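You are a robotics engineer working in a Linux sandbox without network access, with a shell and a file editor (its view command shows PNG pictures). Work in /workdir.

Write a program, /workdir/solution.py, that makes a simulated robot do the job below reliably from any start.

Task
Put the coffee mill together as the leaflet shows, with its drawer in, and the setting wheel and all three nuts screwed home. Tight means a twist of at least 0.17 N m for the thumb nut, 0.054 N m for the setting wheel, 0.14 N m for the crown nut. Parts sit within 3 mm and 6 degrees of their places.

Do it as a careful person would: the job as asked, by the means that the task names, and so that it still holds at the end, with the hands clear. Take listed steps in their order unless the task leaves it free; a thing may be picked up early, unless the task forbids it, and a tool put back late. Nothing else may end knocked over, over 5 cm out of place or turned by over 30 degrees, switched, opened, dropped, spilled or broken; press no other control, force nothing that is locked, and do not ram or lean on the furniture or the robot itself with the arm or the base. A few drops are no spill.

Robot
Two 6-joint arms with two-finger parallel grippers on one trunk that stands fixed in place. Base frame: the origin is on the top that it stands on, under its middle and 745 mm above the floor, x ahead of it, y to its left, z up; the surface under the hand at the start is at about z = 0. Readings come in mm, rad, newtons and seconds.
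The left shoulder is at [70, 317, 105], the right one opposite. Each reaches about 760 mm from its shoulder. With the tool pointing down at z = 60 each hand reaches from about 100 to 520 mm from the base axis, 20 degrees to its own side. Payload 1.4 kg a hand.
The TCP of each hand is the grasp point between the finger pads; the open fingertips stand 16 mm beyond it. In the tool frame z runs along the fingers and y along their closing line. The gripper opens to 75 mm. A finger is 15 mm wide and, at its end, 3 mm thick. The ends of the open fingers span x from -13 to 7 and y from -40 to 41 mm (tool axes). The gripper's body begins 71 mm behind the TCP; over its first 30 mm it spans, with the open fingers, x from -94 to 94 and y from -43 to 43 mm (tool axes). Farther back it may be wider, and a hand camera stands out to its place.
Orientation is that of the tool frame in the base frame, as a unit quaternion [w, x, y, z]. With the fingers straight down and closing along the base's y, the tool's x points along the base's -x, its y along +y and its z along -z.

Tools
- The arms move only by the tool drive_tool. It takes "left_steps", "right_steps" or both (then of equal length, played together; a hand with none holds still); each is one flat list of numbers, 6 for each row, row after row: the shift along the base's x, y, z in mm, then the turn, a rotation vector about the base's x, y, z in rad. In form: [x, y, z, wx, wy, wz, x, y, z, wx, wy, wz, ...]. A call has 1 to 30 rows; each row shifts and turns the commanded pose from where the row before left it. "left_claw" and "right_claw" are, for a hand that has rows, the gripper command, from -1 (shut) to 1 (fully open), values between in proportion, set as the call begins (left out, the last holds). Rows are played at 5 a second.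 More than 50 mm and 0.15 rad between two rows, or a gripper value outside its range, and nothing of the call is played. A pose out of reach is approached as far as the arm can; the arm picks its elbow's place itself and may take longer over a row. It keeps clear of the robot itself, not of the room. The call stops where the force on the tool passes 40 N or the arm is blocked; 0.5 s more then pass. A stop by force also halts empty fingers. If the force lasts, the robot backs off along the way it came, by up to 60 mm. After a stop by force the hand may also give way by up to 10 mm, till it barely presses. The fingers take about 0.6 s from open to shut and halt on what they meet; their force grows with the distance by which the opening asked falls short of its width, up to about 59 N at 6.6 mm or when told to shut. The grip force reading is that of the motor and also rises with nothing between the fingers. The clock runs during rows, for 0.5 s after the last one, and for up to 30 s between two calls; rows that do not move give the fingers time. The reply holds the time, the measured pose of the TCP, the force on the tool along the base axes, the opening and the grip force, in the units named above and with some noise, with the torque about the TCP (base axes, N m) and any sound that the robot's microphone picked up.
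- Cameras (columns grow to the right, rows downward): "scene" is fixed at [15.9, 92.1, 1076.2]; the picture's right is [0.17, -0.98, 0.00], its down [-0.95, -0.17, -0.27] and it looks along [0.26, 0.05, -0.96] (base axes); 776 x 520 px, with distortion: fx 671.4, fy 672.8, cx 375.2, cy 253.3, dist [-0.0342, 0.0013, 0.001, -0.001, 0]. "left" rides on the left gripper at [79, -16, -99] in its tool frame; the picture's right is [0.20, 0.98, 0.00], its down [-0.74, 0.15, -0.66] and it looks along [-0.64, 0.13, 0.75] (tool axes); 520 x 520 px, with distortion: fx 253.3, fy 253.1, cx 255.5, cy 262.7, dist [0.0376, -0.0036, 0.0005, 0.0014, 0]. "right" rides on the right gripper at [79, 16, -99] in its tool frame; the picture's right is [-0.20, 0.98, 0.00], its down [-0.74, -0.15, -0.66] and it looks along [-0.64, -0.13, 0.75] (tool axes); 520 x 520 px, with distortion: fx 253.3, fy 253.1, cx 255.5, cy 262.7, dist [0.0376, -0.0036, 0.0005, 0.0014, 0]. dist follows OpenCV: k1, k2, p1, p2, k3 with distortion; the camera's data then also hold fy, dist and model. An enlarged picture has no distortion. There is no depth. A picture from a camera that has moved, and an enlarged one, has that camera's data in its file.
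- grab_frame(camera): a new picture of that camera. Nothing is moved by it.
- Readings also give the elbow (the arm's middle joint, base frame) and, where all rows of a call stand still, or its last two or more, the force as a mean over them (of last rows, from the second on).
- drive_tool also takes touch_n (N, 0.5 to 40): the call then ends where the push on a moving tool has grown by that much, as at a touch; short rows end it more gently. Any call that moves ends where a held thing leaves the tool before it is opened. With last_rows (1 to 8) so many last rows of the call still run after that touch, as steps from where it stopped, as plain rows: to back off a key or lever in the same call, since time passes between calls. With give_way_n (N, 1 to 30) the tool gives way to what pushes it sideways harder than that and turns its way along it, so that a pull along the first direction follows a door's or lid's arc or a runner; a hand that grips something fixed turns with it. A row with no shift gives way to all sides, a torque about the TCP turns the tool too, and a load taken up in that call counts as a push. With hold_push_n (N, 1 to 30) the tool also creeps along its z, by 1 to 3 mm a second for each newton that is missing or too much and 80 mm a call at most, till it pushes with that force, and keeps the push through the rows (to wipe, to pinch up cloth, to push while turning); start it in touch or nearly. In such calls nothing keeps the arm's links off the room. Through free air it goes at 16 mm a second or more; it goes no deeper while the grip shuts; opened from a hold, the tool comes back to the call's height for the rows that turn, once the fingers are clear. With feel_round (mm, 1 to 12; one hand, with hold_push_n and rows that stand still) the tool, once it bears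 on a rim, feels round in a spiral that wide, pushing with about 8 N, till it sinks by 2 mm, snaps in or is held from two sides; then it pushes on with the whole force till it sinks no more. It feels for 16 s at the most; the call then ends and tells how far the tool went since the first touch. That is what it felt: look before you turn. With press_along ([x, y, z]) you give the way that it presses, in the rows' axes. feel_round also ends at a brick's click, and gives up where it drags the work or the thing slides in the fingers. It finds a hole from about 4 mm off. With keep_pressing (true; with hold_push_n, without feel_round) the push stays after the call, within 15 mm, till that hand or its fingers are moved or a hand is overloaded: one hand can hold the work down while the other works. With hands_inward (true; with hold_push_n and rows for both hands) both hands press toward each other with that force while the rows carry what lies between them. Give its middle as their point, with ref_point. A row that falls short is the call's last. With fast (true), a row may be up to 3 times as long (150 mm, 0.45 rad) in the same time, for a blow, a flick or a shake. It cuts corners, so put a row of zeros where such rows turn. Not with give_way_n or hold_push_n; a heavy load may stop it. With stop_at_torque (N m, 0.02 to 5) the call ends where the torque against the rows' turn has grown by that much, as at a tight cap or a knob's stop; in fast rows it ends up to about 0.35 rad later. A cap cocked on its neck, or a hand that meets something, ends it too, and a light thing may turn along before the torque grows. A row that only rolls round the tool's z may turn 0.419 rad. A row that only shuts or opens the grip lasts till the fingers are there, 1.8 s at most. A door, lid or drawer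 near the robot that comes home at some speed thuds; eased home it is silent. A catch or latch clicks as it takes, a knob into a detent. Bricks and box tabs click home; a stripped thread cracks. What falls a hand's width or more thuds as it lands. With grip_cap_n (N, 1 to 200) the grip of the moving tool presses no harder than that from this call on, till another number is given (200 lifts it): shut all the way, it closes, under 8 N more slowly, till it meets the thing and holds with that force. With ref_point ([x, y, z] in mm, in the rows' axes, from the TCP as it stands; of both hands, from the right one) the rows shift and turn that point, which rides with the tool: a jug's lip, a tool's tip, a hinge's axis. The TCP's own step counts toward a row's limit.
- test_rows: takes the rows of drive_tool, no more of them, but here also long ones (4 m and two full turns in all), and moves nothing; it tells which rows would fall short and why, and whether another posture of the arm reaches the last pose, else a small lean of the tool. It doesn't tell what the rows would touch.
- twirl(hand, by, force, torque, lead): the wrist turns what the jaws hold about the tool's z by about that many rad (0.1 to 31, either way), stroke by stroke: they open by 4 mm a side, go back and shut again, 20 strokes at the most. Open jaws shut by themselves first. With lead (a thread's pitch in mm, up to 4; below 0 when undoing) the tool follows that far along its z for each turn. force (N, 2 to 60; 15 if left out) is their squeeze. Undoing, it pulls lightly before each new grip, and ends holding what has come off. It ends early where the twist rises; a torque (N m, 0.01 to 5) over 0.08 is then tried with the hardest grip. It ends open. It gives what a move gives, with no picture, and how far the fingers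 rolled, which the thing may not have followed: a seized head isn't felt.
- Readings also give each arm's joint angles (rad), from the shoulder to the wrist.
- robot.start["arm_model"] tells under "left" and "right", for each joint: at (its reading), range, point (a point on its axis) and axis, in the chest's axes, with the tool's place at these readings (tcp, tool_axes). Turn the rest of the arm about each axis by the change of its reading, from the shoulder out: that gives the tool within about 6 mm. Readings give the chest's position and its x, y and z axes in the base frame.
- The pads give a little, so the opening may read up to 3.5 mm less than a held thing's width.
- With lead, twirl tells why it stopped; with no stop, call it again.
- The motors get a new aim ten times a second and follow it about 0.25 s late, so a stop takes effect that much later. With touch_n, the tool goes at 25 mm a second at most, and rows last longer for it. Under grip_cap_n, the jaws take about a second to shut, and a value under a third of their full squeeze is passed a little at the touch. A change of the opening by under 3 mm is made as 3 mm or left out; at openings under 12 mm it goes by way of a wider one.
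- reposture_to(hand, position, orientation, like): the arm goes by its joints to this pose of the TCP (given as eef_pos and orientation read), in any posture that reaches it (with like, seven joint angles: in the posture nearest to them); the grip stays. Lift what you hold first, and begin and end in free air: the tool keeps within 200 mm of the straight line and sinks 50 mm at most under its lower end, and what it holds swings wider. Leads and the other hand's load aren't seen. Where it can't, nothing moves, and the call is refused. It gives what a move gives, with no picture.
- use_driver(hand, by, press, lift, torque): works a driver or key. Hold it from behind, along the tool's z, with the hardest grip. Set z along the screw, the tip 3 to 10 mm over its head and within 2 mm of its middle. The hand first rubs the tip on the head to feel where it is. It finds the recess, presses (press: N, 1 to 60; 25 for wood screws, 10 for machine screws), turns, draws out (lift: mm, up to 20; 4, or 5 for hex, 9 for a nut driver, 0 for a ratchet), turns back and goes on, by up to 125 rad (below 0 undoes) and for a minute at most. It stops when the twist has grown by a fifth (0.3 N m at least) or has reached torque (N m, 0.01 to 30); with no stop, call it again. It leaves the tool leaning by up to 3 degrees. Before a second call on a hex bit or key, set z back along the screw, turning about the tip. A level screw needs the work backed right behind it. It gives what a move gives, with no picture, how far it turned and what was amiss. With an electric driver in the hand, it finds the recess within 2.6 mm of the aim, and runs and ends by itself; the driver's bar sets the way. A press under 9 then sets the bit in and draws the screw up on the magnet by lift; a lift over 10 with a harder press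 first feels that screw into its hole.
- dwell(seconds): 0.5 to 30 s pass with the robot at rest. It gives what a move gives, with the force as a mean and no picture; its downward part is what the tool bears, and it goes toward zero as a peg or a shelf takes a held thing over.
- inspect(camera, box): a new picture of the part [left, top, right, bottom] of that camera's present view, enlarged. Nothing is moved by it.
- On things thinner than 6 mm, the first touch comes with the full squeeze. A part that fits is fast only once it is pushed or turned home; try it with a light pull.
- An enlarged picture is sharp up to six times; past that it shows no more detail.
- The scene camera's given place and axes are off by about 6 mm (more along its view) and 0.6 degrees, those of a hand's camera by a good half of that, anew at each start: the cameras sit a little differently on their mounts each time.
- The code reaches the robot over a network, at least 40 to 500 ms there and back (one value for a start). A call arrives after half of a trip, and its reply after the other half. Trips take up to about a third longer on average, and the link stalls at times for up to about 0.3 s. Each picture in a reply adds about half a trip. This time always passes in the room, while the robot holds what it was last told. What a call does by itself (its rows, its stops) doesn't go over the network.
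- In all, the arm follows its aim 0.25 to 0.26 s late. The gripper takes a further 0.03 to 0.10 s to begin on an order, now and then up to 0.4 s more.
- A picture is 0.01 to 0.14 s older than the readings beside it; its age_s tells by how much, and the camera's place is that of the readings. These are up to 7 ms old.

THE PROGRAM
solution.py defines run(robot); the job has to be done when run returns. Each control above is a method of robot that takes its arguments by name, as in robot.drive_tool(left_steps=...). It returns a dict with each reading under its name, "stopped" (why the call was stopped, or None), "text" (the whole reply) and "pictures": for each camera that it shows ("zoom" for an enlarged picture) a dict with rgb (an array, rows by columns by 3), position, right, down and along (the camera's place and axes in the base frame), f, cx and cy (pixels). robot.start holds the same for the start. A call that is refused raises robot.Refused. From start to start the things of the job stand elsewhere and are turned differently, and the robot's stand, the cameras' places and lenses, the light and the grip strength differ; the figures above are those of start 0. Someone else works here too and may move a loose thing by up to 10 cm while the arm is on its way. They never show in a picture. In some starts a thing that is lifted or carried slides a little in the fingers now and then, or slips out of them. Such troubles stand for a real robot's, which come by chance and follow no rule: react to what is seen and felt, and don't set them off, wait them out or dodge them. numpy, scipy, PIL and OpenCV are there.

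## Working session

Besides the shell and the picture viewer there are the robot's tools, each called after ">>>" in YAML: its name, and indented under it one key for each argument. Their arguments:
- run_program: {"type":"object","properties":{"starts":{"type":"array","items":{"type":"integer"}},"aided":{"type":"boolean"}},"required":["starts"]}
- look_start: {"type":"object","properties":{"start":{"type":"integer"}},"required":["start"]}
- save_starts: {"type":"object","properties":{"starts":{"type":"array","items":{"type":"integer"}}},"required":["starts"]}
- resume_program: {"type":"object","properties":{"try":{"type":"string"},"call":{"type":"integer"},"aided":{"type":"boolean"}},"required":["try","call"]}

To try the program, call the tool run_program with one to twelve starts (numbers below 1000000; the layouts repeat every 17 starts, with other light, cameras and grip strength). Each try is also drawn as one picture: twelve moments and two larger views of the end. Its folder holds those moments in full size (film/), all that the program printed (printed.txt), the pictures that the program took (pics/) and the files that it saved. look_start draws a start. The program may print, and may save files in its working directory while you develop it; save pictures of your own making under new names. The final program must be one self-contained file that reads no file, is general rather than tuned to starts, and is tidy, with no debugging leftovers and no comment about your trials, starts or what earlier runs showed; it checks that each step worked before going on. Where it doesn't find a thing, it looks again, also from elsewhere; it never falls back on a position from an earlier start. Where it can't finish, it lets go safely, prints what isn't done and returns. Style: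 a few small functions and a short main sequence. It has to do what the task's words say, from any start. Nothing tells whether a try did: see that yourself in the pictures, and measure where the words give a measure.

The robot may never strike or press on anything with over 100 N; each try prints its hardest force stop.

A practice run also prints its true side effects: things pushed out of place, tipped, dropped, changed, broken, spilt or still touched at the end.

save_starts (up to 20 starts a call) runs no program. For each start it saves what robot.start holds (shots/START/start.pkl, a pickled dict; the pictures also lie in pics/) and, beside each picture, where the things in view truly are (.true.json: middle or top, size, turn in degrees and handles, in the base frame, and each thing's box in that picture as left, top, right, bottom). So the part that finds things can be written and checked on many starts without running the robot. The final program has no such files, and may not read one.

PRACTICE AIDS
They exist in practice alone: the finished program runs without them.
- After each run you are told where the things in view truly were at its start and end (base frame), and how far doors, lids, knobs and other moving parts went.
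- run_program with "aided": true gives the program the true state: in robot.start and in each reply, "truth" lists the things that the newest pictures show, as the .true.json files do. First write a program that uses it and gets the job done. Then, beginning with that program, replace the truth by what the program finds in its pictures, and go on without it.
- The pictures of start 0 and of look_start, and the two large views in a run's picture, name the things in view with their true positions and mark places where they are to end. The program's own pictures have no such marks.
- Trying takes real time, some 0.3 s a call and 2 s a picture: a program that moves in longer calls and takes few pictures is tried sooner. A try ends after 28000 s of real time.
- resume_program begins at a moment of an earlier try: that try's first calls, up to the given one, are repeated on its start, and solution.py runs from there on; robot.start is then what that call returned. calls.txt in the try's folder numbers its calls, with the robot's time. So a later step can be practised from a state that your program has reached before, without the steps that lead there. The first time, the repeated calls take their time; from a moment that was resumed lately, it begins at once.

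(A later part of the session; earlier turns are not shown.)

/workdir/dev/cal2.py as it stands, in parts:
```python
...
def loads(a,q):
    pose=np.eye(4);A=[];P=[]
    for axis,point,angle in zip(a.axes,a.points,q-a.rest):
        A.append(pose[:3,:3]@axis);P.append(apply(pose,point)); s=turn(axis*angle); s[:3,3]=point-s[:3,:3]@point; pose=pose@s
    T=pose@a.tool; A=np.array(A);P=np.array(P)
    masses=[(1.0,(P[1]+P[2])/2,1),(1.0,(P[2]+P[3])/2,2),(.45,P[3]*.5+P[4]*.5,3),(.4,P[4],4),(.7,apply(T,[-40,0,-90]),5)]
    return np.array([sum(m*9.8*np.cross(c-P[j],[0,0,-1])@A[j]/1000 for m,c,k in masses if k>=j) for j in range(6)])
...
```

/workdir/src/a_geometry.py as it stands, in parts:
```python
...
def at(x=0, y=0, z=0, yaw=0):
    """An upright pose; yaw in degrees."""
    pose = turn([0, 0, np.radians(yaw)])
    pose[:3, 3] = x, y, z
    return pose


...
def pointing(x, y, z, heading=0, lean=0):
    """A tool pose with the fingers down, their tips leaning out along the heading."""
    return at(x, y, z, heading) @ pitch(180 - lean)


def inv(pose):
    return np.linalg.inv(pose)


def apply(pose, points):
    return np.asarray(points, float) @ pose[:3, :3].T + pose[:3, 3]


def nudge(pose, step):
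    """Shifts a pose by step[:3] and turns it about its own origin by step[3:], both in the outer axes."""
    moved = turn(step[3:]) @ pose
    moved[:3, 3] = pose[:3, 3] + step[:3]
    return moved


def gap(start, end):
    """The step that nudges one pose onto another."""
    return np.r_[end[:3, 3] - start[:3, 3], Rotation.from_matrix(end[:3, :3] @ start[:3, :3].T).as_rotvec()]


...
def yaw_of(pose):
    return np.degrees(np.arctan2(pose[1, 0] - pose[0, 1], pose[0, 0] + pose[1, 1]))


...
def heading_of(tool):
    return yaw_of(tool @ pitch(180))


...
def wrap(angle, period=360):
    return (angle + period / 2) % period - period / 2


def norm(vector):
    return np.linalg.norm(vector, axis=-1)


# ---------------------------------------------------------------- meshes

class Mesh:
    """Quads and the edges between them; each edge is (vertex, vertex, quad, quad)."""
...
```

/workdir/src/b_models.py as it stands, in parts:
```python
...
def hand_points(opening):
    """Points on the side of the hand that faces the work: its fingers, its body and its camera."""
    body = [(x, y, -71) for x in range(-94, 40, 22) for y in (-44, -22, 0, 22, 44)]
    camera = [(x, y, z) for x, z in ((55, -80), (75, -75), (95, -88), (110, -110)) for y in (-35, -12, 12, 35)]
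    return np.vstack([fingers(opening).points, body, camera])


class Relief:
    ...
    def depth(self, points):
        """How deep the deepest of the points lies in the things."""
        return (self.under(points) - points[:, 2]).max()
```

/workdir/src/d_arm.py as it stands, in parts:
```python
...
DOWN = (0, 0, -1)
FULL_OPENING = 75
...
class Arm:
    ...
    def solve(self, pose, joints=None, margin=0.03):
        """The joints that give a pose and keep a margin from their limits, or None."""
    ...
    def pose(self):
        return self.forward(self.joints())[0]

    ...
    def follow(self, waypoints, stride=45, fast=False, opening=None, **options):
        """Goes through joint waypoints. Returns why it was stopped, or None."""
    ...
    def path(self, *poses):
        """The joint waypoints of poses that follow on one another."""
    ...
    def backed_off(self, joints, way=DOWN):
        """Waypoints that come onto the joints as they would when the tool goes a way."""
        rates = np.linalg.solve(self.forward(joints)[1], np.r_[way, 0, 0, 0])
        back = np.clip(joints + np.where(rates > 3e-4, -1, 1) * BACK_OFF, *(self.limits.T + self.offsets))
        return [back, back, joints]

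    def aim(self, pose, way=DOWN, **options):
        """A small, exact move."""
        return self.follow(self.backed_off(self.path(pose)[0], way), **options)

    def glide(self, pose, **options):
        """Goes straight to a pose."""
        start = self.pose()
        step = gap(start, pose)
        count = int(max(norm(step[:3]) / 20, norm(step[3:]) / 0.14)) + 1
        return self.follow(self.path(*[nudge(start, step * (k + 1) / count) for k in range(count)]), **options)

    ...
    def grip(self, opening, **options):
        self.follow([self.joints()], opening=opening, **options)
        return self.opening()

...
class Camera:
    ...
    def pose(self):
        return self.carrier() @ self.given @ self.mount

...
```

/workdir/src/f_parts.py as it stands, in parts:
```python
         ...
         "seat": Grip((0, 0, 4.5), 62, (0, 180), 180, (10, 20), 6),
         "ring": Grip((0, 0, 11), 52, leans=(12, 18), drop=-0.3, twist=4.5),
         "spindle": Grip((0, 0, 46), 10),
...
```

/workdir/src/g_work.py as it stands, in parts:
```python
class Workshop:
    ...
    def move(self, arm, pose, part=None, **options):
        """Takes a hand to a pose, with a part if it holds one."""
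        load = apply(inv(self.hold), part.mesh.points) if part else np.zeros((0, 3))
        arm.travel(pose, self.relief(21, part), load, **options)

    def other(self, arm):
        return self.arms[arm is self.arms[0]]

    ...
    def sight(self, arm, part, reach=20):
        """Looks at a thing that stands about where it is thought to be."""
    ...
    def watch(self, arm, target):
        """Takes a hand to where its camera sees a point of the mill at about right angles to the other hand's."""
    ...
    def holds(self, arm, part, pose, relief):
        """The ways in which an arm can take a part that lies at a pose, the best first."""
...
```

```bash
cd /workdir; cat src/g_work.py
```

```text
class Workshop:
    """The robot and what it knows of the things on the table."""

    def __init__(self, robot):
        self.link = Link(robot)
        self.arms = [Arm(self.link, side) for side in ("left", "right")]
        self.cameras = {arm: Camera(self.link, arm.side, arm) for arm in self.arms}
        self.scene = Camera(self.link, "scene")
        self.box, self.parts = Part("box", "box"), parts_in_order()
        self.boards = [Part("board", "board"), Part("board", "board")]
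        self.dice = np.random.default_rng(1)

    def mill(self, *but):
        return sum((part.mesh.moved(part.place) for part in self.parts if part.place is not None and part not in but),
                   self.box.mesh)

    def hands(self):
        return [mesh for arm in self.arms for mesh in arm.meshes()]

    def things(self, *but):
        """The meshes of the mill and the loose parts where they stand, but for some."""
        meshes = [part.mesh.moved(part.pose) for part in self.parts if part.pose is not None and part not in but]
        return meshes + ([] if self.box in but else [self.mill(*but).moved(self.box.pose)])

    def others(self, *but):
        return self.hands() + self.things(*but)

    def relief(self, margin, *but):
        return Relief([TRUNK, *self.things(*but), *[board.mesh.moved(board.pose) for board in self.boards]], margin)

    def move(self, arm, pose, part=None, **options):
        """Takes a hand to a pose, with a part if it holds one."""
        load = apply(inv(self.hold), part.mesh.points) if part else np.zeros((0, 3))
        arm.travel(pose, self.relief(21, part), load, **options)

    def other(self, arm):
        return self.arms[arm is self.arms[0]]

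    def park(self, arm):
        side = np.sign(arm.foot[1])
        self.move(arm, pointing(*(arm.foot + [20, side * 250]), 170, side * 85, 20), opening=FULL_OPENING)

    def withdraw(self, arm, point):
        """Takes a hand out of the way if it is near a point."""
        if norm(apply(arm.pose(), hand_points(0))[:, :2] - point[:2]).min() < 200:
            self.move(arm, at(*arm.foot, 0, np.sign(arm.foot[1]) * 35) @ pointing(220, 0, 170, 0, 20), opening=FULL_OPENING)

    def calibrate(self):
        calibration = self.calibration = Calibration([*self.cameras.values(), self.scene], [self.box, *self.boards])
        for arm, camera in self.cameras.items():
            near, far = sorted(self.boards, key=lambda board: arm.distance(board.pose))
            stations = [(near, 0, 12, 185), (near, 55, 12, 160), (near, -55, 22, 160), (near, 0, 0, 130),
                        (self.box, 0, 12, 190), (self.box, 60, 20, 185), (self.box, -60, 15, 175), (self.box, 0, 45, 200),
                        (far, 0, 20, 150), (far, 40, 5, 120)]
            for number, (thing, spin, lean, height) in enumerate(stations):
                bearing = arm.bearing(thing.pose)
                ahead = height * np.tan(np.radians(min(lean, 30) + 25)) * 0.6
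                goal = at(*thing.pose[:2, 3], height, bearing + spin) @ pointing(-ahead, 0, 0, 0, lean)
                while (arm.solve(goal, margin=0.08) is None or not 150 < arm.distance(goal) < 450
                       or self.relief(20).depth(apply(goal, hand_points(62))) > -15):
                    goal[:2, 3] += 0.05 * (apply(at(*arm.foot, 0, bearing), [240, 0, 0])[:2] - goal[:2, 3])
                    goal[2, 3] += 0.05 * (165 - goal[2, 3])
                    goal = goal @ pitch(-0.3)
                self.move(arm, goal, opening=(62, 30)[number == 1])
                if number < 2:
                    view = camera.look(apply(arm.pose(), [[0, -42, 25], [0, 42, 25], [0, 0, -25]]))
                    mesh, pose = fingers(arm.opening()), arm.pose()
                    found = fit([view], [Guess(mesh, slide(view, mesh, pose, 7), [5, 5, 5, 1, 1, 1])], [PALM.moved(pose)],
                                (16, 8, 4, 3))
                    calibration.add(camera, view, None, found)
                view = camera.look(apply(thing.pose, thing.mesh.points), 35)
                others = self.others(thing)
                guess = Guess(thing.mesh, slide(view, thing.mesh, thing.pose, 50, others), [15, 15, 15, 5, 5, 5])
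                found = fit([view], [guess], others, (18, 10, 5, 3, 3))
                if found.support > 0.55:
                    calibration.add(camera, view, thing, found)
            self.park(arm)

    def sight(self, arm, part, reach=20):
        """Looks at a thing that stands about where it is thought to be."""
        mesh = self.mill() if part is self.box else part.mesh
        view, others = self.cameras[arm].look(apply(part.pose, mesh.points), reach), self.others(part)
        guess = Guess(mesh, slide(view, mesh, part.pose, reach, others, np.eye(4)), [5, 5, 1.5, 0.2, 0.2, 6])
        if fit([view], [guess], others, (12, 6, 4, 3)).support < 0.5:
            raise Trouble(f"the {part.name} isn't where it was")
        part.pose = upright(guess.pose)

    def watch(self, arm, target):
        """Takes a hand to where its camera sees a point of the mill at about right angles to the other hand's."""
        camera, worker = self.cameras[arm], self.other(arm)
        target, relief = apply(self.box.pose, target), self.relief(40)
        across = target - self.cameras[worker].pose()[:3, 3]
        outline, busy, now = hand_points(FULL_OPENING), apply(worker.pose(), hand_points(FULL_OPENING)), arm.pose()

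        def cost(stand):
            eye = stand @ camera.given
            ray = target - eye[:3, 3]
            heading, aside = np.degrees(np.arctan2(ray[1], ray[0])), np.degrees(np.arccos(ray @ eye[:3, 2] / norm(ray)))
            return (abs(abs(wrap(heading - np.degrees(np.arctan2(across[1], across[0])))) - 90) + 0.1 * norm(ray)
                    + 5 * max(aside - 28, 0) + 3 * max(28 - abs(wrap(heading - yaw_of(self.box.pose), 180)), 0)
                    + 0.1 * arm.spin(stand) + min(0.3 * norm((stand - now)[:3, 3]), 12))

        def is_free(stand):
            points = apply(stand, outline)
            return (relief.depth(points) < -15 and norm(points[:, None, :2] - busy[:, :2]).min() > 60
                    and norm(points[:, :2] - target[:2]).min() > 130 and arm.solve(stand) is not None)

        stands = [now] + [at(*arm.foot, 0, bearing) @ pointing(reach, 0, 190, spin, lean) for bearing in range(-110, 111, 10)
                          for reach in range(170, 421, 50) for spin in range(-90, 91, 15) for lean in (30, 45)]
        stand = next(filter(is_free, sorted(stands, key=cost)))
        if stand is not now:
            self.move(arm, stand, opening=FULL_OPENING)
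        self.sight(arm, self.box)
        self.skew = np.eye(4)

    def holds(self, arm, part, pose, relief):
        """The ways in which an arm can take a part that lies at a pose, the best first."""
        grip = part.grip
        outline = hand_points(abs(grip.width) + 16)
        for lean in grip.leans:
            holds = [grip.hold(heading, lean) for heading in grip.headings]
            for hold in sorted(holds, key=lambda hold: arm.spin(pose @ hold)):
                if (arm.spin(pose @ hold) < 95 and relief.depth(apply(pose @ hold, outline)) < 2
                        and arm.reaches(pose @ hold, at(z=45) @ pose @ hold)):
                    yield hold

    def places(self, arm, part, hold):
        """The part's places in the box's frame that the arm reaches with a hold, the best first."""
        places = [part.home @ at(yaw=yaw) for yaw in range(0, 360, part.grip.symmetry)]
        if part.kind in ("ring", "hopper"):
            places = [part.home @ at(yaw=yaw - heading_of(hold)) for yaw in ((0, 180), (75, 105, 255, 285))[part.kind == "hopper"]]
        for place in sorted(places, key=lambda place: arm.spin(self.box.pose @ place @ hold)):
            if arm.reaches(self.box.pose @ place @ hold) and (part.lead or arm.reaches(self.box.pose @ part.over(place) @ hold)):
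                yield place

    def take(self, arm, part, hold, above=45):
        """Grips a part and lifts it; hold is the tool's pose in the part's frame."""
        width = part.grip.width
        self.move(arm, at(z=above) @ part.pose @ hold, opening=min(width + 16, FULL_OPENING) if width > 0 else 12)
        self.sight(arm, part)
        arm.aim(at(z=above - 10) @ part.pose @ hold)
        self.sight(arm, part, 5)
        arm.follow(arm.backed_off(arm.path(at(z=above - 12) @ part.pose @ hold)[0])
                   + arm.path(*[at(z=z) @ part.pose @ hold for z in np.linspace(above - 12, 0, 4)[1:]]))
        if gap(part.pose @ hold, arm.pose())[2] > 1:
            arm.glide(part.pose @ hold)
        self.miss = gap(part.pose @ hold, arm.pose())
        if abs(arm.grip(0 if width > 0 else 8 - width) - abs(width) + 1) > 3:
            raise Trouble(f"the fingers missed the {part.name}")
        carried = inv(arm.pose()) @ part.pose
        self.hold = inv(at(0, -apply(carried, part.grip.point)[1]) @ carried)
        arm.shift(z=30)
        self.check_hold(arm, part)

    def release(self, arm, part):
        width = part.grip.width
        arm.grip(min(width + 10, FULL_OPENING) if width > 0 else 22)

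    def held(self, arm, part, pose=None):
        pose = arm.pose() @ inv(self.hold) if pose is None else pose
        return Guess(part.mesh, pose, [1.5, 0.7, 1.5, 1, 3, 2], arm.pose()[:3, :3])

    def check_hold(self, arm, part):
        pose, others = arm.pose() @ inv(self.hold), self.others(part)
        view = self.cameras[arm].look(apply(pose, part.mesh.points), 10)
        guess = max((fit([view], [self.held(arm, part, start)], others, (14, 7, 4, 3))
                     for start in (pose, slide(view, part.mesh, pose, 8, others))), key=lambda guess: guess.support)
        self.hold, part.pose = inv(guess.pose) @ arm.pose(), guess.pose
        return guess

    def both_look(self, arm, points):
        watcher = self.cameras[self.other(arm)]
        own, side = self.cameras[arm].look(points), watcher.look(apply(inv(self.skew), points))
        side.pose = self.skew @ side.pose
        return own, side

    def fit_mill(self, arm, views, part, guess, *loose):
        """Fits a part, the mill and some loose parts of it to both hands' views. Returns the part's pose on the mill."""
        box = Guess(self.mill(part, *loose), self.box.pose, [1.5, 1.5, 1, 0.3, 0.3, 1])
        box.first = upright(box.pose)
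        mates = [Guess(mate.mesh, self.box.pose @ mate.place, [0.5, 0.5, 1, 0.5, 0.5, 5]) for mate in loose]
        fit(views, [guess, box, *mates], self.others(part, self.box), (12, 6, 4, 3))
        self.skew, self.box.pose = views[1].pose @ inv(self.cameras[self.other(arm)].pose()), box.pose
        for mate, found in zip(loose, mates):
            mate.settle(inv(box.pose) @ found.pose)
        return inv(box.pose) @ guess.pose

    def compare(self, arm, part, around=None):
        """Looks at the held part and the mill with both hands, closely where points of the mill are given.

        Returns the part's pose in the box's frame.
        """
        held, mill = self.held(arm, part), self.mill()
        own, side = self.both_look(arm, np.vstack([apply(held.pose, part.mesh.points),
                                                   apply(self.box.pose, mill.points if around is None else around)]))
        if around is None:
            hand, stand = part.mesh.moved(held.pose) + arm.meshes()[0], mill.moved(self.box.pose)
            shifts = np.mgrid[-9:10:1.5, -9:10:1.5, -6:7:1.5].reshape(3, -1).T
            score = (own.match(*own.contour(stand, [hand, *self.hands()], 9), shifts, 3)
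                     + side.match(*side.contour(hand, [stand, *self.other(arm).meshes()], 9), -shifts, 3))
            shift = at(*shifts[score.argmax()])
            self.box.pose, side.pose = shift @ self.box.pose, shift @ side.pose
        seen = self.fit_mill(arm, [own, side], part, held, *([part.mate] if part.mate and around is not None else []))
        self.hold, part.pose = inv(held.pose) @ arm.pose(), held.pose
        return seen

    def centred(self, part, place, height):
        """A place, moved to a height and onto the axis of the part's mate."""
        place = at(z=height - place[2, 3]) @ place
        if part.mate and height > part.entries[-1] - 1.5:
            place[:2, 3] = apply(part.mate.place, [0, 0, height - part.mate.place[2, 3]])[:2]
        return place

    def steer(self, arm, part, place, around, way=DOWN, tolerance=0.6):
        """Brings the held part to a place in the box's frame; it is to go on a way from there."""
        for attempt in range(9):
            seen = self.compare(arm, part, around if attempt else None)
            place = self.centred(part, place, place[2, 3])
            if part.grip.symmetry == 15:
                place = at(*place[:3, 3], yaw_of(seen))
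            miss = gap(place, seen)
            if attempt and norm(np.cross(miss[:3], way)) < tolerance and abs(miss[:3] @ way) < 2 and norm(miss[3:]) < 0.02:
                return seen
            gain = 0.6 if attempt > 1 and norm(miss[:3]) < 2.5 else 1
            arm.aim(self.box.pose @ nudge(seen, gain * gap(seen, place)) @ self.hold, self.box.pose[:3, :3] @ way)
        return self.compare(arm, part, around)

    def present(self, arm, part, place):
        """Brings the held part over its place, in line with it."""
        over = part.over(place)
        goal = self.box.pose @ over @ self.hold
        outline = np.vstack([apply(goal, hand_points(arm.opening())), apply(self.box.pose @ over, part.mesh.points)])
        above = max(self.relief(10, part).depth(outline) + 12, 8)
        self.move(arm, arm.forward(arm.raised(arm.solve(goal, margin=-0.2), above))[0], part)
        self.watch(self.other(arm), over[:3, 3])
        if above > 20:
            self.compare(arm, part)
            arm.glide(self.box.pose @ at(z=above - 8) @ over @ self.hold)
            arm.glide(self.box.pose @ at(z=6) @ over @ self.hold)
        around = apply(over, part.mesh.points * [1, 1, 0] - [0, 0, 20])
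        return self.steer(arm, part, over, around), around

    def feel(self, arm, part, miss, twist):
        """Rubs the held part to and fro over the spot that lies a step away, and twists it, till it sinks in."""
        grasp = inv(self.hold)
        spot = (arm.pose() @ grasp)[:3, 3] + miss
        for count in range(7):
            held = arm.pose() @ grasp
            if held[2, 3] < spot[2] - 1.2:
                break
            step = (spot - held[:3, 3])[:2] + self.dice.normal(0, 0.5, 2)
            arm.glide(nudge(held, np.r_[step * min(1.5, 3 / norm(step)), 0, 0, 0, np.radians(twist)]) @ self.hold)

    def lower(self, arm, part, place, seen, around):
        """Lowers the held part to its place, and feels for the way where it catches."""
        end, aimed, stalls, feels = place[2, 3] + part.grip.drop, seen[2, 3], 0, 0
        while (height := seen[2, 3]) > end + 1.5:
            if stalls > 5:
                raise Trouble(f"the {part.name} doesn't go down")
            ledge = max((entry for entry in part.entries if entry < height + 1.2), default=-99)
            miss = gap(seen, self.centred(part, place, height)) * [1, 1, 0, 1, 1, part.grip.symmetry > 15]
            if height < ledge + 1.5 and height - aimed > 3:
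                feels += 1
                self.feel(arm, part, self.box.pose[:3, :3] @ miss[:3], part.grip.twist * (-1) ** feels)
            else:
                bottom = max(end - 2, height - 20, ledge - 5 if height < ledge + 5 else ledge + 3) - stalls
                arm.glide(self.box.pose @ at(z=bottom - aimed) @ nudge(seen, 0.5 * miss) @ self.hold, stride=10)
                aimed = bottom
            seen = self.compare(arm, part, around)
            stalls = stalls + 1 if seen[2, 3] > height - 1 else 0
        return seen

    def examine(self, arm, part):
        """Looks where a part sits on the mill. Returns how far that is from its home, or None if it isn't seen."""
        guess = Guess(part.mesh, self.box.pose @ part.place, [1.5, 1.5, 2, 3, 3, 3])
        views = self.both_look(arm, apply(guess.pose, np.vstack([part.mesh.points, part.mesh.points - [0, 0, 20]])))
        seen = self.fit_mill(arm, views, part, guess)
        part.settle(seen)
        return gap(part.home, seen) if guess.support > 0.4 else None

    def put_on(self, arm, part, place):
        seen, around = self.present(arm, part, place)
        seen = self.lower(arm, part, place, seen, around)
        self.release(arm, part)
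        part.place, part.pose = at(*place[:3, 3], yaw_of(seen)), None
        arm.follow([arm.raised(arm.joints(), lift) for lift in (20, 45)])
        return self.examine(arm, part)

    def slide_in(self, arm, drawer):
        inward = self.box.pose[:3, :3] @ [0, 1, 0]
        self.take(arm, drawer, next(self.holds(arm, drawer, drawer.pose, self.relief(6, drawer))))
        self.move(arm, self.box.pose @ drawer.over(drawer.home) @ self.hold, drawer, way=inward)
        self.watch(self.other(arm), [0, -90, 40])
        self.steer(arm, drawer, drawer.over(drawer.home), block(-66, 66, -85, 0, 0, 62).points, (0, 1, 0))
        start = arm.pose()
        for depth, sink in ((20, 0), (60, 1), (100, 2), (114, 2)):
            arm.glide(at(*inward * depth) @ at(z=-sink) @ start, stride=12)
            seen = self.compare(arm, drawer, self.box.mesh.points)
        self.release(arm, drawer)
        drawer.place, drawer.pose = seen, None
        arm.shift(*inward * -15 + [0, 0, 40])
        return self.examine(arm, drawer)

    def swing(self, arm, centre, hold, angles, lead=0.0):
        """The joint waypoints that turn a held part about the upright through its centre."""
        return arm.path(*[at(*centre) @ at(z=lead * angle / 360, yaw=angle) @ hold for angle in angles])

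    def plan(self, arm, part, pose, relief):
        """A hold and a place with which an arm can take a part from a pose to the mill, or None."""
        return next(((hold, place) for hold in self.holds(arm, part, pose, relief)
                     if not part.lead or 180 - tilt_of(hold) < part.grip.leans[0] + 1
                     for place in self.places(arm, part, hold)), None)

    def pass_on(self, part, giver, taker):
        """Puts a part on a free spot of the table that both arms reach."""
        relief, wide = self.relief(6, part), self.relief(24, part)
        spots = [at(x, y, 0, yaw) for x in range(120, 400, 15) for y in range(-150, 151, 15) for yaw in range(0, 360, 30)]
        for hold in self.holds(giver, part, part.pose, relief):
            for spot in sorted(spots, key=lambda spot: max(arm.distance(spot) for arm in self.arms) + giver.spin(spot @ hold)):
                if (not wide.under(apply(spot, part.mesh.points)).any() and giver.reaches(spot @ hold)
                        and relief.depth(apply(spot @ hold, hand_points(abs(part.grip.width) + 16))) < 2
                        and self.plan(taker, part, spot, relief)):
                    self.withdraw(taker, spot[:3, 3])
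                    self.take(giver, part, hold)
                    self.move(giver, at(z=12) @ spot @ self.hold, part)
                    self.check_hold(giver, part)
                    giver.glide(spot @ self.hold, stride=6)
                    part.pose = spot
                    self.release(giver, part)
                    giver.shift(z=50)
                    return
        raise Trouble(f"there is no room to pass on the {part.name}")

    def fetch(self, part):
        """Takes up a part. Returns the arm that holds it and the place that it is to go to."""
        near, far = sorted(self.arms, key=lambda arm: arm.distance(self.box.pose))
        for arm in (near, far) if not part.lead else (near,):
            if plan := self.plan(arm, part, part.pose, self.relief(6, part)):
                break
        else:
            self.pass_on(part, far, near)
            arm, plan = near, self.plan(near, part, part.pose, self.relief(6, part))
        self.withdraw(self.other(arm), part.pose[:3, 3])
        self.take(arm, part, plan[0])
        self.withdraw(self.other(arm), self.box.pose[:3, 3]) if arm is not getattr(self, "last", arm) else None
        self.last = arm
        return arm, plan[1]

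    def box_holds(self, stand, relief):
        """The arms and holds with which the box can be slid to a stand."""
        poses = [nudge(self.box.pose, gap(self.box.pose, stand) * share) for share in np.linspace(1, 0, 7)]
        foot = np.mgrid[-72:73:12, -87:70:12, 0:1].reshape(3, -1).T
        if any(relief.under(apply(pose, foot)).any() for pose in poses[:-2]):
            return
        for lean in self.box.grip.leans:
            for arm in sorted(self.arms, key=lambda arm: arm.distance(stand)):
                for heading in self.box.grip.headings:
                    hold = self.box.grip.hold(heading, lean)
                    if arm.reaches(*[pose @ hold for pose in poses[::2]]):
                        yield arm, hold

    def move_box(self, cost, suits):
        """Slides the box, with the fingers spread in its hole, to the cheapest stand that suits."""
        stands = [at(x, y, 0, yaw) for x in range(170, 340, 15) for y in range(-180, 181, 15) for yaw in range(0, 360, 10)]
        relief = self.relief(12, self.box)
        stand, arm, hold = next((stand, *way) for stand in sorted(stands, key=cost) if suits(stand)
                                for way in self.box_holds(stand, relief))
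        self.withdraw(self.other(arm), stand[:3, 3])
        self.move(arm, arm.forward(arm.raised(arm.solve(self.box.pose @ hold), 95))[0], opening=10)
        self.sight(arm, self.box)
        joints = arm.path(self.box.pose @ hold)[0]
        arm.follow(arm.backed_off(arm.raised(joints, 80)) + [arm.raised(joints, 50), arm.raised(joints, 25), joints], stride=25)
        arm.grip(36)
        step = gap(self.box.pose, stand) * [1, 1, 0, 0, 0, 1]
        hold = inv(self.box.pose) @ arm.pose()
        arm.follow(arm.path(*[nudge(self.box.pose, step * k / 8) @ hold for k in range(1, 9)]), stride=20)
        self.box.pose = arm.pose() @ inv(hold)
        self.box.pose = at(*self.box.pose[:2, 3], 0, yaw_of(self.box.pose))
        arm.grip(10)
        arm.follow([arm.raised(arm.joints(), lift) for lift in (30, 60, 100)])
        self.sight(arm, self.box)

    def make_way(self, arm, drawer):
        """Stands the box where an arm can slide the drawer in."""
        hold, relief = drawer.grip.hold(90, 25), self.relief(15, self.box, drawer)
        ends = [drawer.over(drawer.home) @ hold, drawer.home @ hold]
        outline = np.vstack([apply(ends[0], hand_points(35)), apply(drawer.over(drawer.home), drawer.mesh.points)])

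        def cost(stand):
            step = gap(self.box.pose, stand)
            return (norm(step[:2]) + 60 * abs(step[5])
                    + sum(3 * max(arm.spin(stand @ end) - 55, 0) + 2 * max(abs(arm.distance(stand @ end) - 310) - 90, 0)
                          for end in ends))

        self.move_box(cost, lambda stand: relief.depth(apply(stand, outline)) < -2 and arm.reaches(*[stand @ end for end in ends]))

    def draw_near(self):
        """Stands the box where an arm can work over it with upright fingers."""
        def cost(stand):
            near, far = sorted(self.arms, key=lambda arm: arm.distance(stand))
            slant = abs(wrap(yaw_of(stand) - near.bearing(stand), 180))
            return (5 * max(abs(near.distance(stand) - 225) - 10, 0) + 0.5 * far.distance(stand) + abs(slant - 50)
                    + 0.1 * norm(gap(self.box.pose, stand) * [1, 1, 0, 0, 0, 150]))

        self.move_box(cost, lambda stand: norm(stand[:2, 3]) > 235)
```

```bash
cd /workdir; cat dev/lib.py dev/spy.py dev/harness.py dev/calls.py dev/forces.py mont.py; cat runs/022_start9/solution.py; ls runs; ls start0 start0/pics
```

```text
import glob as _g
for _f in sorted(_g.glob('/workdir/src/*.py')): exec(compile(open(_f).read(),_f,'exec'))
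import pickle,json,glob,sys,os
np.set_printoptions(precision=2,suppress=True,linewidth=200)
def load(run,n):
    d=glob.glob(f'/workdir/runs/{run}*')[0]
    p=pickle.load(open(f'{d}/my/{n:04d}.pkl','rb')); p['rgb']=cv2.imread(f'{d}/my/{n:04d}.jpg')[...,::-1].copy()
    v=View(p,Camera.pose_of(p)); v.p=p; v.name=f'{run[:3]}/{n}'; return v
def draw(v,meshes,others=(),im=None,col=(0,255,255),spacing=5):
    im=v.rgb[...,::-1].copy() if im is None else im
    for m in meshes:
        P,_=v.contour(m,[o for o in list(meshes)+list(others) if o is not m],spacing)
        for u in v.pixels(P): cv2.circle(im,tuple(int(x) for x in np.rint(u*16)),10,col,-1,cv2.LINE_AA,4)
    return im
def mont(name,g,cols=3):
    H=max(i.shape[0] for i in g); W=max(i.shape[1] for i in g)
    g=[np.pad(i,((0,H-i.shape[0]),(0,W-i.shape[1]),(0,0))) for i in g]
    while len(g)%cols: g.append(np.zeros_like(g[0]))
    cv2.imwrite(f'/workdir/v/{name}.png',np.vstack([np.hstack(g[i:i+cols]) for i in range(0,len(g),cols)]))
def show(T): return f"({T[0,3]:.1f},{T[1,3]:.1f},{T[2,3]:.1f} yaw {yaw_of(T):.1f} tilt {tilt_of(T):.1f})"
def g6(e): return np.r_[e[:3],np.degrees(e[3:])].round(2)
import json,time,os,pickle,cv2,numpy as np
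class Spy:
    def __init__(s,robot):
        s._r=robot; s.start=robot.start; s.n=0; s.f=open('log.jsonl','w'); s.last=robot.start; s.truth=robot.start.get('truth'); s.Refused=robot.Refused; s.log=open('out.txt','w')
        os.makedirs('my',exist_ok=True)
    def say(s,*a):
        print(f"[{s.n} t={s.last['time']:.0f}]",*a,file=s.log); s.log.flush()
    def __getattr__(s,name):
        def call(**k):
            t=time.time(); r=getattr(s._r,name)(**k); s.n+=1
            if 'left_eef_pos' in r: s.last=r
            if r.get('truth'): s.truth=r['truth']
            s.f.write(json.dumps(dict(n=s.n,name=name,args=k,wall=time.time()-t,r={a:b for a,b in r.items() if a not in('pictures',)}),default=lambda o:np.asarray(o).tolist())+'\n'); s.f.flush()
            extra=[l for l in r.get('text','').split('\n') if not l.startswith(('time:','left_','right_','chest','left joints allow','right joints allow')) and 'of its own' not in l and name not in ('grab_frame','inspect')]
            if extra or r.get('stopped'): s.say('   >>',name,r.get('stopped'),'|'.join(extra))
            for c,p in r.get('pictures',{}).items():
                cv2.imwrite(f'my/{s.n:04d}.jpg',p['rgb'][...,::-1],[1,95])
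                pickle.dump(dict({a:b for a,b in p.items() if a!='rgb'},camera=k.get('camera'),truth=r.get('truth'),read={a:b for a,b in s.last.items() if a not in('pictures','text','truth')}),open(f'my/{s.n:04d}.pkl','wb'))
            return r
        return call
from lib import *
import lib
from spy import Spy
S={}
def say(*a): S['spy'].say(*a)
def note(*a):
    with open('fits.txt','a') as f: print(f"[{S['spy'].n}]",*a,file=f)
_fit=lib.fit
def logged_fit(views,guesses,others=(),*a,**k):
    v0=[v.pose for v in views]
    r=_fit(views,guesses,others,*a,**k)
    who=sys._getframe(1).f_code.co_name; who=sys._getframe(2).f_code.co_name if who[0]=='<' else who
    if True:
        t=''
        for g in guesses:
            kind=[n for n,m in MESHES.items() if m is g.mesh]
            t+=f" {kind[0] if kind else '-'} {g.support:.2f}/{g.seen} "+(show(g.pose) if len(guesses)==1 else '')+str(g6(gap(g.first,g.pose)).round(1))
        (note if who in S.get('quiet',()) else say)('  fit',who,[v.n for v in views],t,*([g6(gap(p,v.pose))[3:].round(1) for p,v in zip(v0,views)] if len(views)>1 else []))
        for v in views:
            v.overlay=draw(v,[g.mesh.moved(g.pose) for g in guesses],others,getattr(v,'overlay',None),col=(0,255,255) if r.support>.5 else (0,0,255),spacing=8)
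            cv2.imwrite(f'my/{v.n:04d}_fit.jpg',v.overlay)
    return r
lib.fit=logged_fit; fit=logged_fit
_look=Camera.look
def look(self,*a,**k):
    v=_look(self,*a,**k); v.n=S['spy'].n; pickle.dump(v.pose,open(f'my/{v.n:04d}.pose','wb')); return v
Camera.look=look
NAMES={'box':'mill box','drawer':'grounds drawer','seat':'burr seat','ring':'burr ring','spindle':'burr spindle','hopper':'bean hopper','pillar':'brass pillar','bridge':'bearing bridge','nut':'thumb nut','washer':'thrust washer','wheel':'setting wheel','crank':'mill crank','crown':'crown nut'}
def true_pose(t,kind):
    p=MESHES[kind].points; c=(p.min(0)+p.max(0))/2
    if kind=='spindle': c[2]-=5
    return at(*t['centre'],t['yaw'])@at(*-c)
def from_truth(w,T):
    used=[]
    for p in [w.box]+w.parts:
        for t in T:
            if t['name']==NAMES[p.kind] and not any(t is u for u in used): used.append(t); p.pose=true_pose(t,p.kind); break
    w.box.pose[2,3]=0
    P={p.kind:p.pose for p in w.parts}
    w.boards[0].pose=P['ring']@at(-4,-75,0); w.boards[1].pose=P['wheel']@at(-30,35,0)
    for b in w.boards: b.pose[2,3]=0
def truth_of(kind):
    return [(t['centre'],t['yaw'],t.get('tilt'),t['foot_top_z']) for t in S['spy'].truth if t['name']==NAMES[kind]]
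def start(robot):
    S['spy']=Spy(robot); return S['spy']
def save(w,tag):
    r,w.link.robot=w.link.robot,None
    pickle.dump((w,S['spy'].n+S.get('base',0)),open(f'state_{tag}.pkl','wb')); w.link.robot=r; say('saved',tag,'call',S['spy'].n+S.get('base',0))
def restore(robot,run,tag):
    spy=start(robot); w,S['base']=pickle.load(open(glob.glob(f'/workdir/runs/{run}*')[0]+f'/state_{tag}.pkl','rb')); w.link.robot=spy
    if 'left_eef_pos' in robot.start: w.link.readings=robot.start
    else: spy.last=w.link.readings
    for p,q in zip(w.parts+[w.box]+w.boards,parts_in_order()+[Part('box','box')]+[Part('board','board')]*2): p.mesh,p.grip,p.home,p.entries,p.lead=q.mesh,q.grip,q.home,q.entries,q.lead
    return w

_cmp=Workshop.compare
def cmp(self,*a,**k):
    r=_cmp(self,*a,**k); m=a[1].mate; say('    seen',f"({r[0,3]:.2f},{r[1,3]:.2f},{r[2,3]:.1f}) yaw {yaw_of(r):.1f} tilt {tilt_of(r):.1f}",*([m.place[:3,3]] if m else [])); return r
Workshop.compare=cmp

def rel_truth(kind):
    T=S['spy'].truth; b=[t for t in T if t['name']=='mill box']
    if not b: return None
    B=true_pose(b[0],'box'); B[2,3]=0
    return [(apply(inv(B),true_pose(t,kind)[:3,3]).round(1).tolist(),wrap(t['yaw']-b[0]['yaw']),t.get('tilt'),t['foot_top_z']) for t in T if t['name']==NAMES[kind]]
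def begin(robot):
    spy=start(robot); w=Workshop(spy)
    from_truth(w,spy.truth) if len(spy.truth)>=16 else None
    for a in w.arms:
        side=np.sign(a.foot[1]); a.travel(pointing(*(a.foot + [20, side * 250]), 170, side * 85, 20),Relief([TRUNK,block(200,500,-600,700,0,120)],20),opening=75)
    spy.grab_frame(camera='scene'); from_truth(w,spy.truth); old=[b.pose.copy() for b in w.boards]
    w.calibrate()
    for p in w.parts:
        i=p.kind not in ('drawer','seat','ring','spindle','pillar'); p.pose=w.boards[i].pose@inv(old[i])@p.pose
    for a,c in w.cameras.items(): say(a.side,np.degrees(a.offsets),g6(gap(at(*a.foot),a.base)),g6(gap(np.eye(4),c.mount)))
    say(w.calibration.misses,[show(l.pose) for l in w.calibration.landmarks])
    return w
import sys,json,glob,numpy as np
run,a,b=sys.argv[1],int(sys.argv[2]),int(sys.argv[3])
for l in open(glob.glob(f'/workdir/runs/{run}*')[0]+'/log.jsonl'):
    l=json.loads(l)
    if a<=l['n']<=b and 'time' in l['r']:
        r=l['r']; k=l['args']; hs=[h for h in ('left','right') if h+'_steps' in k or k.get('hand')==h] or ['left']
        for h in hs:
            rows=np.array(k.get(h+'_steps',[0]*6)).reshape(-1,6); s=rows.sum(0)
            print(l['n'],f"t{r['time']:.0f}",h[0],len(rows),s[:3].round(1),np.degrees(s[3:]).round(0),{x:round(y,2) for x,y in k.items() if 'steps' not in x and not isinstance(y,(list,str))} or '','p',r[h+'_eef_pos'],'F',r[h+'_force'],'T',r[h+'_wrist_torque'],'w',r[h+'_grip_width'],r[h+'_grip_force'],(r['stopped'] or '')[:40])
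import json,sys,glob
a,b=int(sys.argv[2]),int(sys.argv[3]); side=sys.argv[4] if len(sys.argv)>4 else 'left'
for l in open(glob.glob(f'/workdir/runs/{sys.argv[1]}*')[0]+'/log.jsonl'):
    d=json.loads(l); r=d['r']
    if a<=d['n']<=b and f'{side}_eef_pos' in r and d['name']!='inspect': print(d['n'],d['name'][:5],r[f'{side}_eef_pos'],r[f'{side}_force'],r[f'{side}_wrist_torque'],r[f'{side}_grip_width'])
import sys,cv2,numpy as np,glob
# usage: mont.py out cols size run n1 n2 ... (or files)
out,cols,size=sys.argv[1],int(sys.argv[2]),int(sys.argv[3]); run=sys.argv[4]
fs=[]
for a in sys.argv[5:]:
    if a.replace('-','').isdigit():
        lo,hi=(a.split('-')+[a])[:2] if '-' in a else (a,a)
        for n in range(int(lo),int(hi)+1): fs+=sorted(glob.glob(glob.glob(f'runs/{run}*')[0]+f'/my/{n:04d}*.jpg'))
    else: fs+=sorted(glob.glob(a)) or sorted(glob.glob(glob.glob(f'runs/{run}*')[0]+'/'+a))
g=[]
for f in fs:
    im=cv2.imread(f); s=size/max(im.shape[:2]); im=cv2.resize(im,None,fx=s,fy=s,interpolation=cv2.INTER_AREA if s<1 else cv2.INTER_CUBIC)
    cv2.putText(im,f.split('/')[-1][:-4],(3,14),0,.5,(0,255,255),1); g.append(im)
H=max(i.shape[0] for i in g); W=max(i.shape[1] for i in g)
g=[np.pad(i,((0,H-i.shape[0]),(0,W-i.shape[1]),(0,0))) for i in g]
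while len(g)%cols: g.append(np.zeros_like(g[0]))
cv2.imwrite(f'v/{out}.png',np.vstack([np.hstack(g[i:i+cols]) for i in range(0,len(g),cols)]))
import sys; sys.path.insert(0,'/workdir/dev')
from harness import *
def run(robot):
    S['quiet']=('fit_mill','sight','check_hold','calibrate')
    w=begin(robot); L,R=w.arms; save(w,'cal')
    w.make_way(L,w.parts[0]); say(show(w.box.pose),truth_of('box'))
    say('drawer',g6(w.slide_in(L,w.parts[0])),rel_truth('drawer')); save(w,'drawer')
    w.draw_near(); say(show(w.box.pose),truth_of('box')); save(w,'near')
    for p in w.parts[1:8]:
        say('==',p.name)
        arm,place=w.fetch(p); say(arm.side,'miss',g6(w.miss),arm.opening(),round(heading_of(w.hold)),round(180-tilt_of(w.hold)))
        r=w.put_on(arm,p,place); say('put',r if r is None else g6(r),rel_truth(p.kind),show(w.box.pose),truth_of('box'))
        save(w,p.name.replace(' ','_'))
    p=w.parts[8]; arm,place=w.fetch(p); save(w,'nutheld')
002_start9
003_start0
004_start0
005_start0
005_start2
005_start5
006_start2
006_start9
007_start9
008_start10
009_start9
010_start9
011_start13
011_start2
011_start5
012_start9
013_start9
014_start9
015_start9
016_start9
017_start9
018_start9
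019_start9
020_start9
021_start9
022_start13
022_start9
023_start9
024_start9
025_start9
start0:
pics

start0/pics:
000_left.json
000_left.png
000_right.json
000_right.png
000_scene.json
000_scene.png
```

View /workdir/start0/pics/000_scene.png

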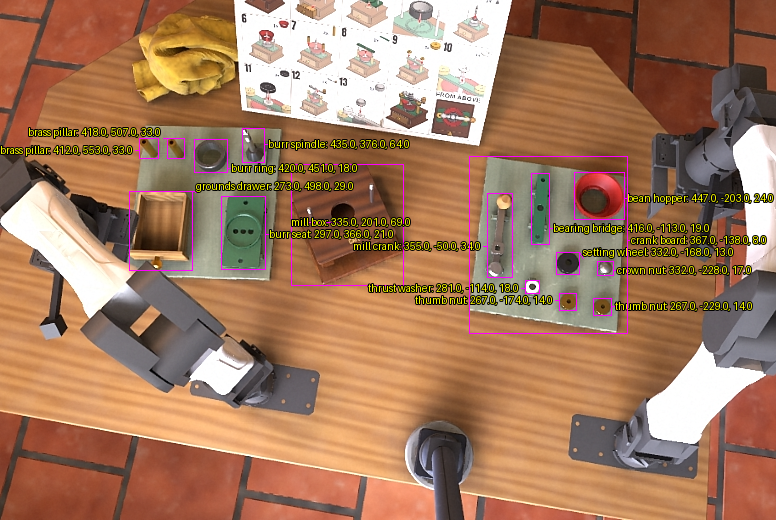

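```bash
cd /workdir; cat runs/025_start9/out.txt | cut -c1-220 | tail -45; ls runs/025_start9 runs/025_start9/film
```

```text
[0 t=322] == burr ring
[8 t=336] left miss [ 1.07 -0.54  0.65 -0.03  0.07  0.02] 49.9 106 11
[12 t=343]     seen (-2.79,2.28,89.2) yaw -104.8 tilt 1.0 [-0.26 -0.   62.06]
[15 t=347]     seen (-0.72,0.91,78.6) yaw -104.6 tilt 1.1 [-0.12  0.26 62.  ]
[18 t=350]     seen (0.31,0.87,73.5) yaw -104.5 tilt 0.6 [-0.21  0.25 62.  ]
[21 t=353]     seen (-0.78,1.06,75.2) yaw -104.7 tilt 0.1 [-0.31  0.18 62.  ]
[24 t=356]     seen (-0.17,-1.16,74.8) yaw -104.7 tilt 0.2 [-0.28  0.21 62.  ]
[27 t=359]     seen (1.25,0.12,74.7) yaw -104.6 tilt 0.2 [-0.31  0.2  62.  ]
[30 t=362]     seen (-0.94,-0.82,74.2) yaw -104.5 tilt 0.1 [-0.27  0.23 62.  ]
[33 t=364]     seen (-1.16,2.31,75.6) yaw -104.4 tilt 0.2 [-0.32  0.15 62.  ]
[36 t=367]     seen (-0.83,-0.36,75.1) yaw -104.6 tilt 0.2 [-0.31  0.23 62.  ]
[39 t=370]     seen (1.17,0.98,73.6) yaw -104.3 tilt 0.2 [-0.33  0.19 62.  ]
[42 t=373]     seen (0.01,-0.10,69.8) yaw -104.2 tilt 0.3 [-0.19  0.01 62.  ]
[47 t=377]     seen (-0.00,0.37,68.3) yaw -117.3 tilt 0.3 [-0.23  0.68 62.  ]
[50 t=380]     seen (-0.06,0.37,68.3) yaw -117.4 tilt 0.3 [-0.23  0.71 62.  ]
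[59 t=389]     seen (0.27,1.53,67.9) yaw -89.9 tilt 0.4 [-0.05  1.5  62.  ]
[63 t=393] put [ -0.08   1.47   0.01  -0.27  -0.04 -89.96] [([0.1, 0.7, 67.0], -113.0, 0, [67.0, 87.0])] (208.9,133.9,-0.8 yaw -100.3 tilt 0.2)
[63 t=393] saved burr_ring call 220
[63 t=393] == spindle
[72 t=408] left miss [ 0.41  1.2   1.29 -0.06 -0.45 -0.06] 9.0 104 17
[74 t=422]    >> drive_tool None the right forearm leant on something, up to 4 N
runs/025_start9:
calls.txt
film
film.png
fits.txt
log.jsonl
my
out.txt
pics
printed.txt
solution.py
state_burr_ring.pkl

runs/025_start9/film:
00_267s.png
01_281s.png
02_297s.png
03_297s.png
04_314s.png
05_333s.png
06_350s.png
07_370s.png
08_390s.png
09_390s.png
10_414s.png
11_422s.png
```

```bash
cd /workdir; python3 dev/calls.py 025 72 76 | cut -c1-250; python3 - <<'E'
import json
for l in open('runs/025_start9/log.jsonl'):
    d=json.loads(l)
    if d['n'] in (74,): print(d['r']['text'])
E
python3 mont.py a 2 700 025 film/10_414s.png film/11_422s.png
```

```text
73 t414 l 19 [-220.9 -232.    55.3] [ -1.  -3. -73.]  p [202.8, 140.4, 164.3] F [1.4, -1.6, -0.1] T [0.06, 0.02, 0.02] w 9.0 59.3 
74 t422 r 28 [-3.076e+02 -8.400e+01 -2.000e-01] [ -2. -18. -49.] {'right_claw': 1.0} p [-16.7, -97.7, 194.4] F [-3.3, 0.0, 1.7] T [0.0, -0.03, -0.09] w 75.0 0.2 
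time: 421.6
left_eef_pos: [201.2, 141.8, 165.4]
left_orientation: [0.114, 0.439, 0.888, -0.08]
left_force: [-0.9, -0.9, -0.7]
left_wrist_torque: [0.06, 0.06, 0.0]
left_grip_width: 9.0
left_grip_force: 59.0
left_joint angles: [0.806, -0.297, 0.0, 1.904, 1.264, 1.497, -0.101]
left_elbow: [19.8, 340.9, 357.0]
right_eef_pos: [-16.7, -97.7, 194.4]
right_orientation: [0.301, -0.487, 0.789, 0.222]
right_force: [-3.3, 0.0, 1.7]
right_wrist_torque: [0.0, -0.03, -0.09]
right_grip_width: 75.0
right_grip_force: 0.2
right_joint angles: [2.272, -0.513, 0.0, 2.014, 1.215, 2.229, 1.019]
right_elbow: [131.0, -384.1, 335.0]
right joints allow a turn about the tool's z of: [1.047, -3.491]
the right forearm leant on something, up to 4 N
chest position: [-0.1, 0.0, 105.0]
chest axes: [[1.0, 0.0, 0.0], [0.0, 1.0, 0.0], [0.0, 0.0, 1.0]]
```

View /workdir/v/a.png

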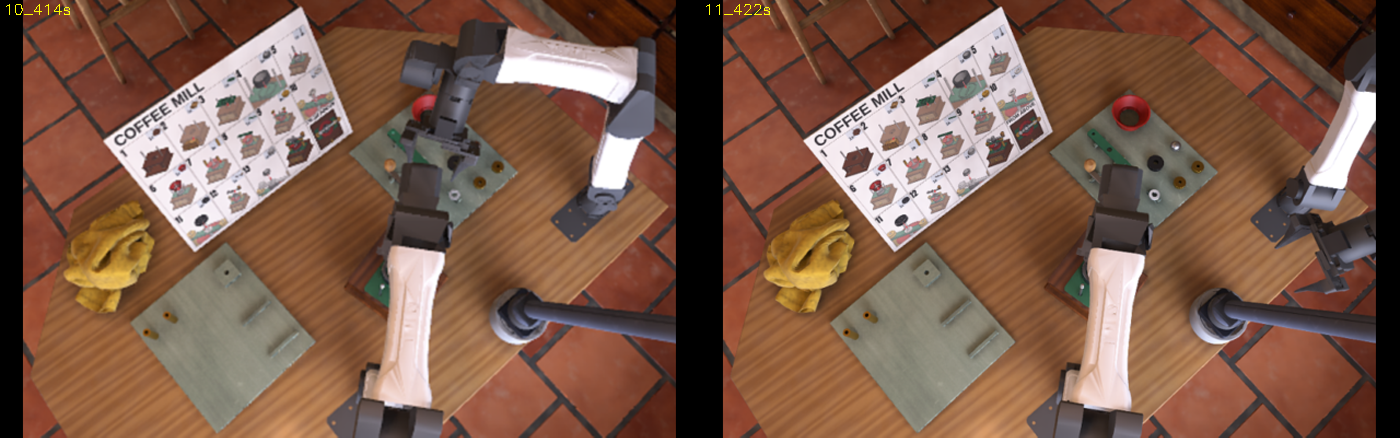

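```bash
cd /workdir; python3 - <<'E'
import re
p='src/g_work.py'; s=open(p).read()
old=s[s.index('    def watch(self'):s.index('    def holds(self')]
new='''    def watch(self, arm, target):
        """Takes a hand to where its camera sees a point of the mill from another side than the working hand's."""
        camera, worker = self.cameras[arm], self.other(arm)
        target, relief = apply(self.box.pose, target), self.relief(40)
        across = unit(target - self.cameras[worker].pose()[:3, 3])
        outline, busy, now = hand_points(FULL_OPENING), apply(worker.pose(), hand_points(FULL_OPENING)), arm.pose()

        def cost(stand):
            eye = stand @ camera.given
            ray = target - eye[:3, 3]
            heading, aside = np.degrees(np.arctan2(ray[1], ray[0])), np.degrees(np.arccos(unit(ray) @ eye[:3, 2]))
            return (80 * abs(unit(ray) @ across) + 0.1 * norm(ray) + 5 * max(aside - 28, 0)
                    + 3 * max(28 - abs(wrap(heading - yaw_of(self.box.pose), 180)), 0)
                    + 0.1 * arm.spin(stand) + min(0.3 * norm((stand - now)[:3, 3]), 12))

        def is_free(stand):
            points = apply(stand, outline)
            return (relief.depth(points) < -15 and norm(points[:, None, :2] - busy[:, :2]).min() > 60
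                    and norm(points[:, :2] - target[:2]).min() > 130 and arm.solve(stand) is not None)

        stands = [now] + [at(*arm.foot, 0, bearing) @ pointing(reach, 0, 190, spin, lean) for bearing in range(-70, 71, 10)
                          for reach in range(220, 421, 50) for spin in range(-90, 91, 15) for lean in (30, 45)]
        stand = next(filter(is_free, sorted(stands, key=cost)))
        if stand is not now:
            self.move(arm, stand, opening=FULL_OPENING)
        self.sight(arm, self.box)
        self.skew = np.eye(4)

'''
s=s.replace(old,new)
s=s.replace('''            places = [part.home @ at(yaw=yaw - heading_of(hold)) for yaw in ((0, 180), (75, 105, 255, 285))[part.kind == "hopper"]]
''','''            places = [part.home @ at(yaw=yaw - heading_of(hold)) for yaw in ((0, 180), (75, 105, 255, 285))[part.kind == "hopper"]
                      if abs(wrap(yaw - heading_of(hold), 90)) < 1]
''')
s=s.replace('''            gain = 0.6 if attempt > 1 and norm(miss[:3]) < 2.5 else 1
            arm.aim(self.box.pose @ nudge(seen, gain * gap(seen, place)) @ self.hold, self.box.pose[:3, :3] @ way)
''','''            arm.aim(self.box.pose @ place @ self.hold, self.box.pose[:3, :3] @ way, tolerance - 0.1, inv(self.hold))
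''')
s=s.replace('for attempt in range(9):','for attempt in range(4):')
s=s.replace('way=DOWN, tolerance=0.6):','way=DOWN, tolerance=0.8):')
s=s.replace("part.grip.twist * (-1) ** feels)","part.grip.twist * (-1) ** feels * (height > ledge))")
s=s.replace("arm.aim(at(z=above - 10) @ part.pose @ hold)","arm.aim(at(z=above - 10) @ part.pose @ hold, tolerance=2)")
open(p,'w').write(s)
p='src/d_arm.py'; s=open(p).read()
old=s[s.index('    def aim(self'):s.index('    def glide(self')]
new='''    def aim(self, pose, way=DOWN, tolerance=1.0, tip=np.eye(4)):
        """Comes onto a pose, again and again, till a tip in the tool's frame is right to a tolerance across a way."""
        for gain in (1, 0.7, 0.5, 0.4, 0.4, 0.4, 0.4, 0.4):
            start = self.pose()
            self.follow(self.backed_off(self.path(nudge(start, gain * gap(start, pose)))[0], way))
            miss = gap(pose @ tip, self.pose() @ tip)[:3]
            if norm(np.cross(miss, way)) < tolerance and abs(miss @ way) < 1.5:
                break

'''
s=s.replace(old,new); open(p,'w').write(s)
p='src/a_geometry.py'; s=open(p).read()
s=s.replace('''

# ---------------------------------------------------------------- meshes''','''

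def unit(vector):
    return vector / norm(vector)[..., None]


# ---------------------------------------------------------------- meshes''')
open(p,'w').write(s)
p='src/f_parts.py'; s=open(p).read()
s=s.replace('drop=-0.3, twist=4.5','drop=0.3, twist=4.5'); open(p,'w').write(s)
E
```

```text
(no output)
```

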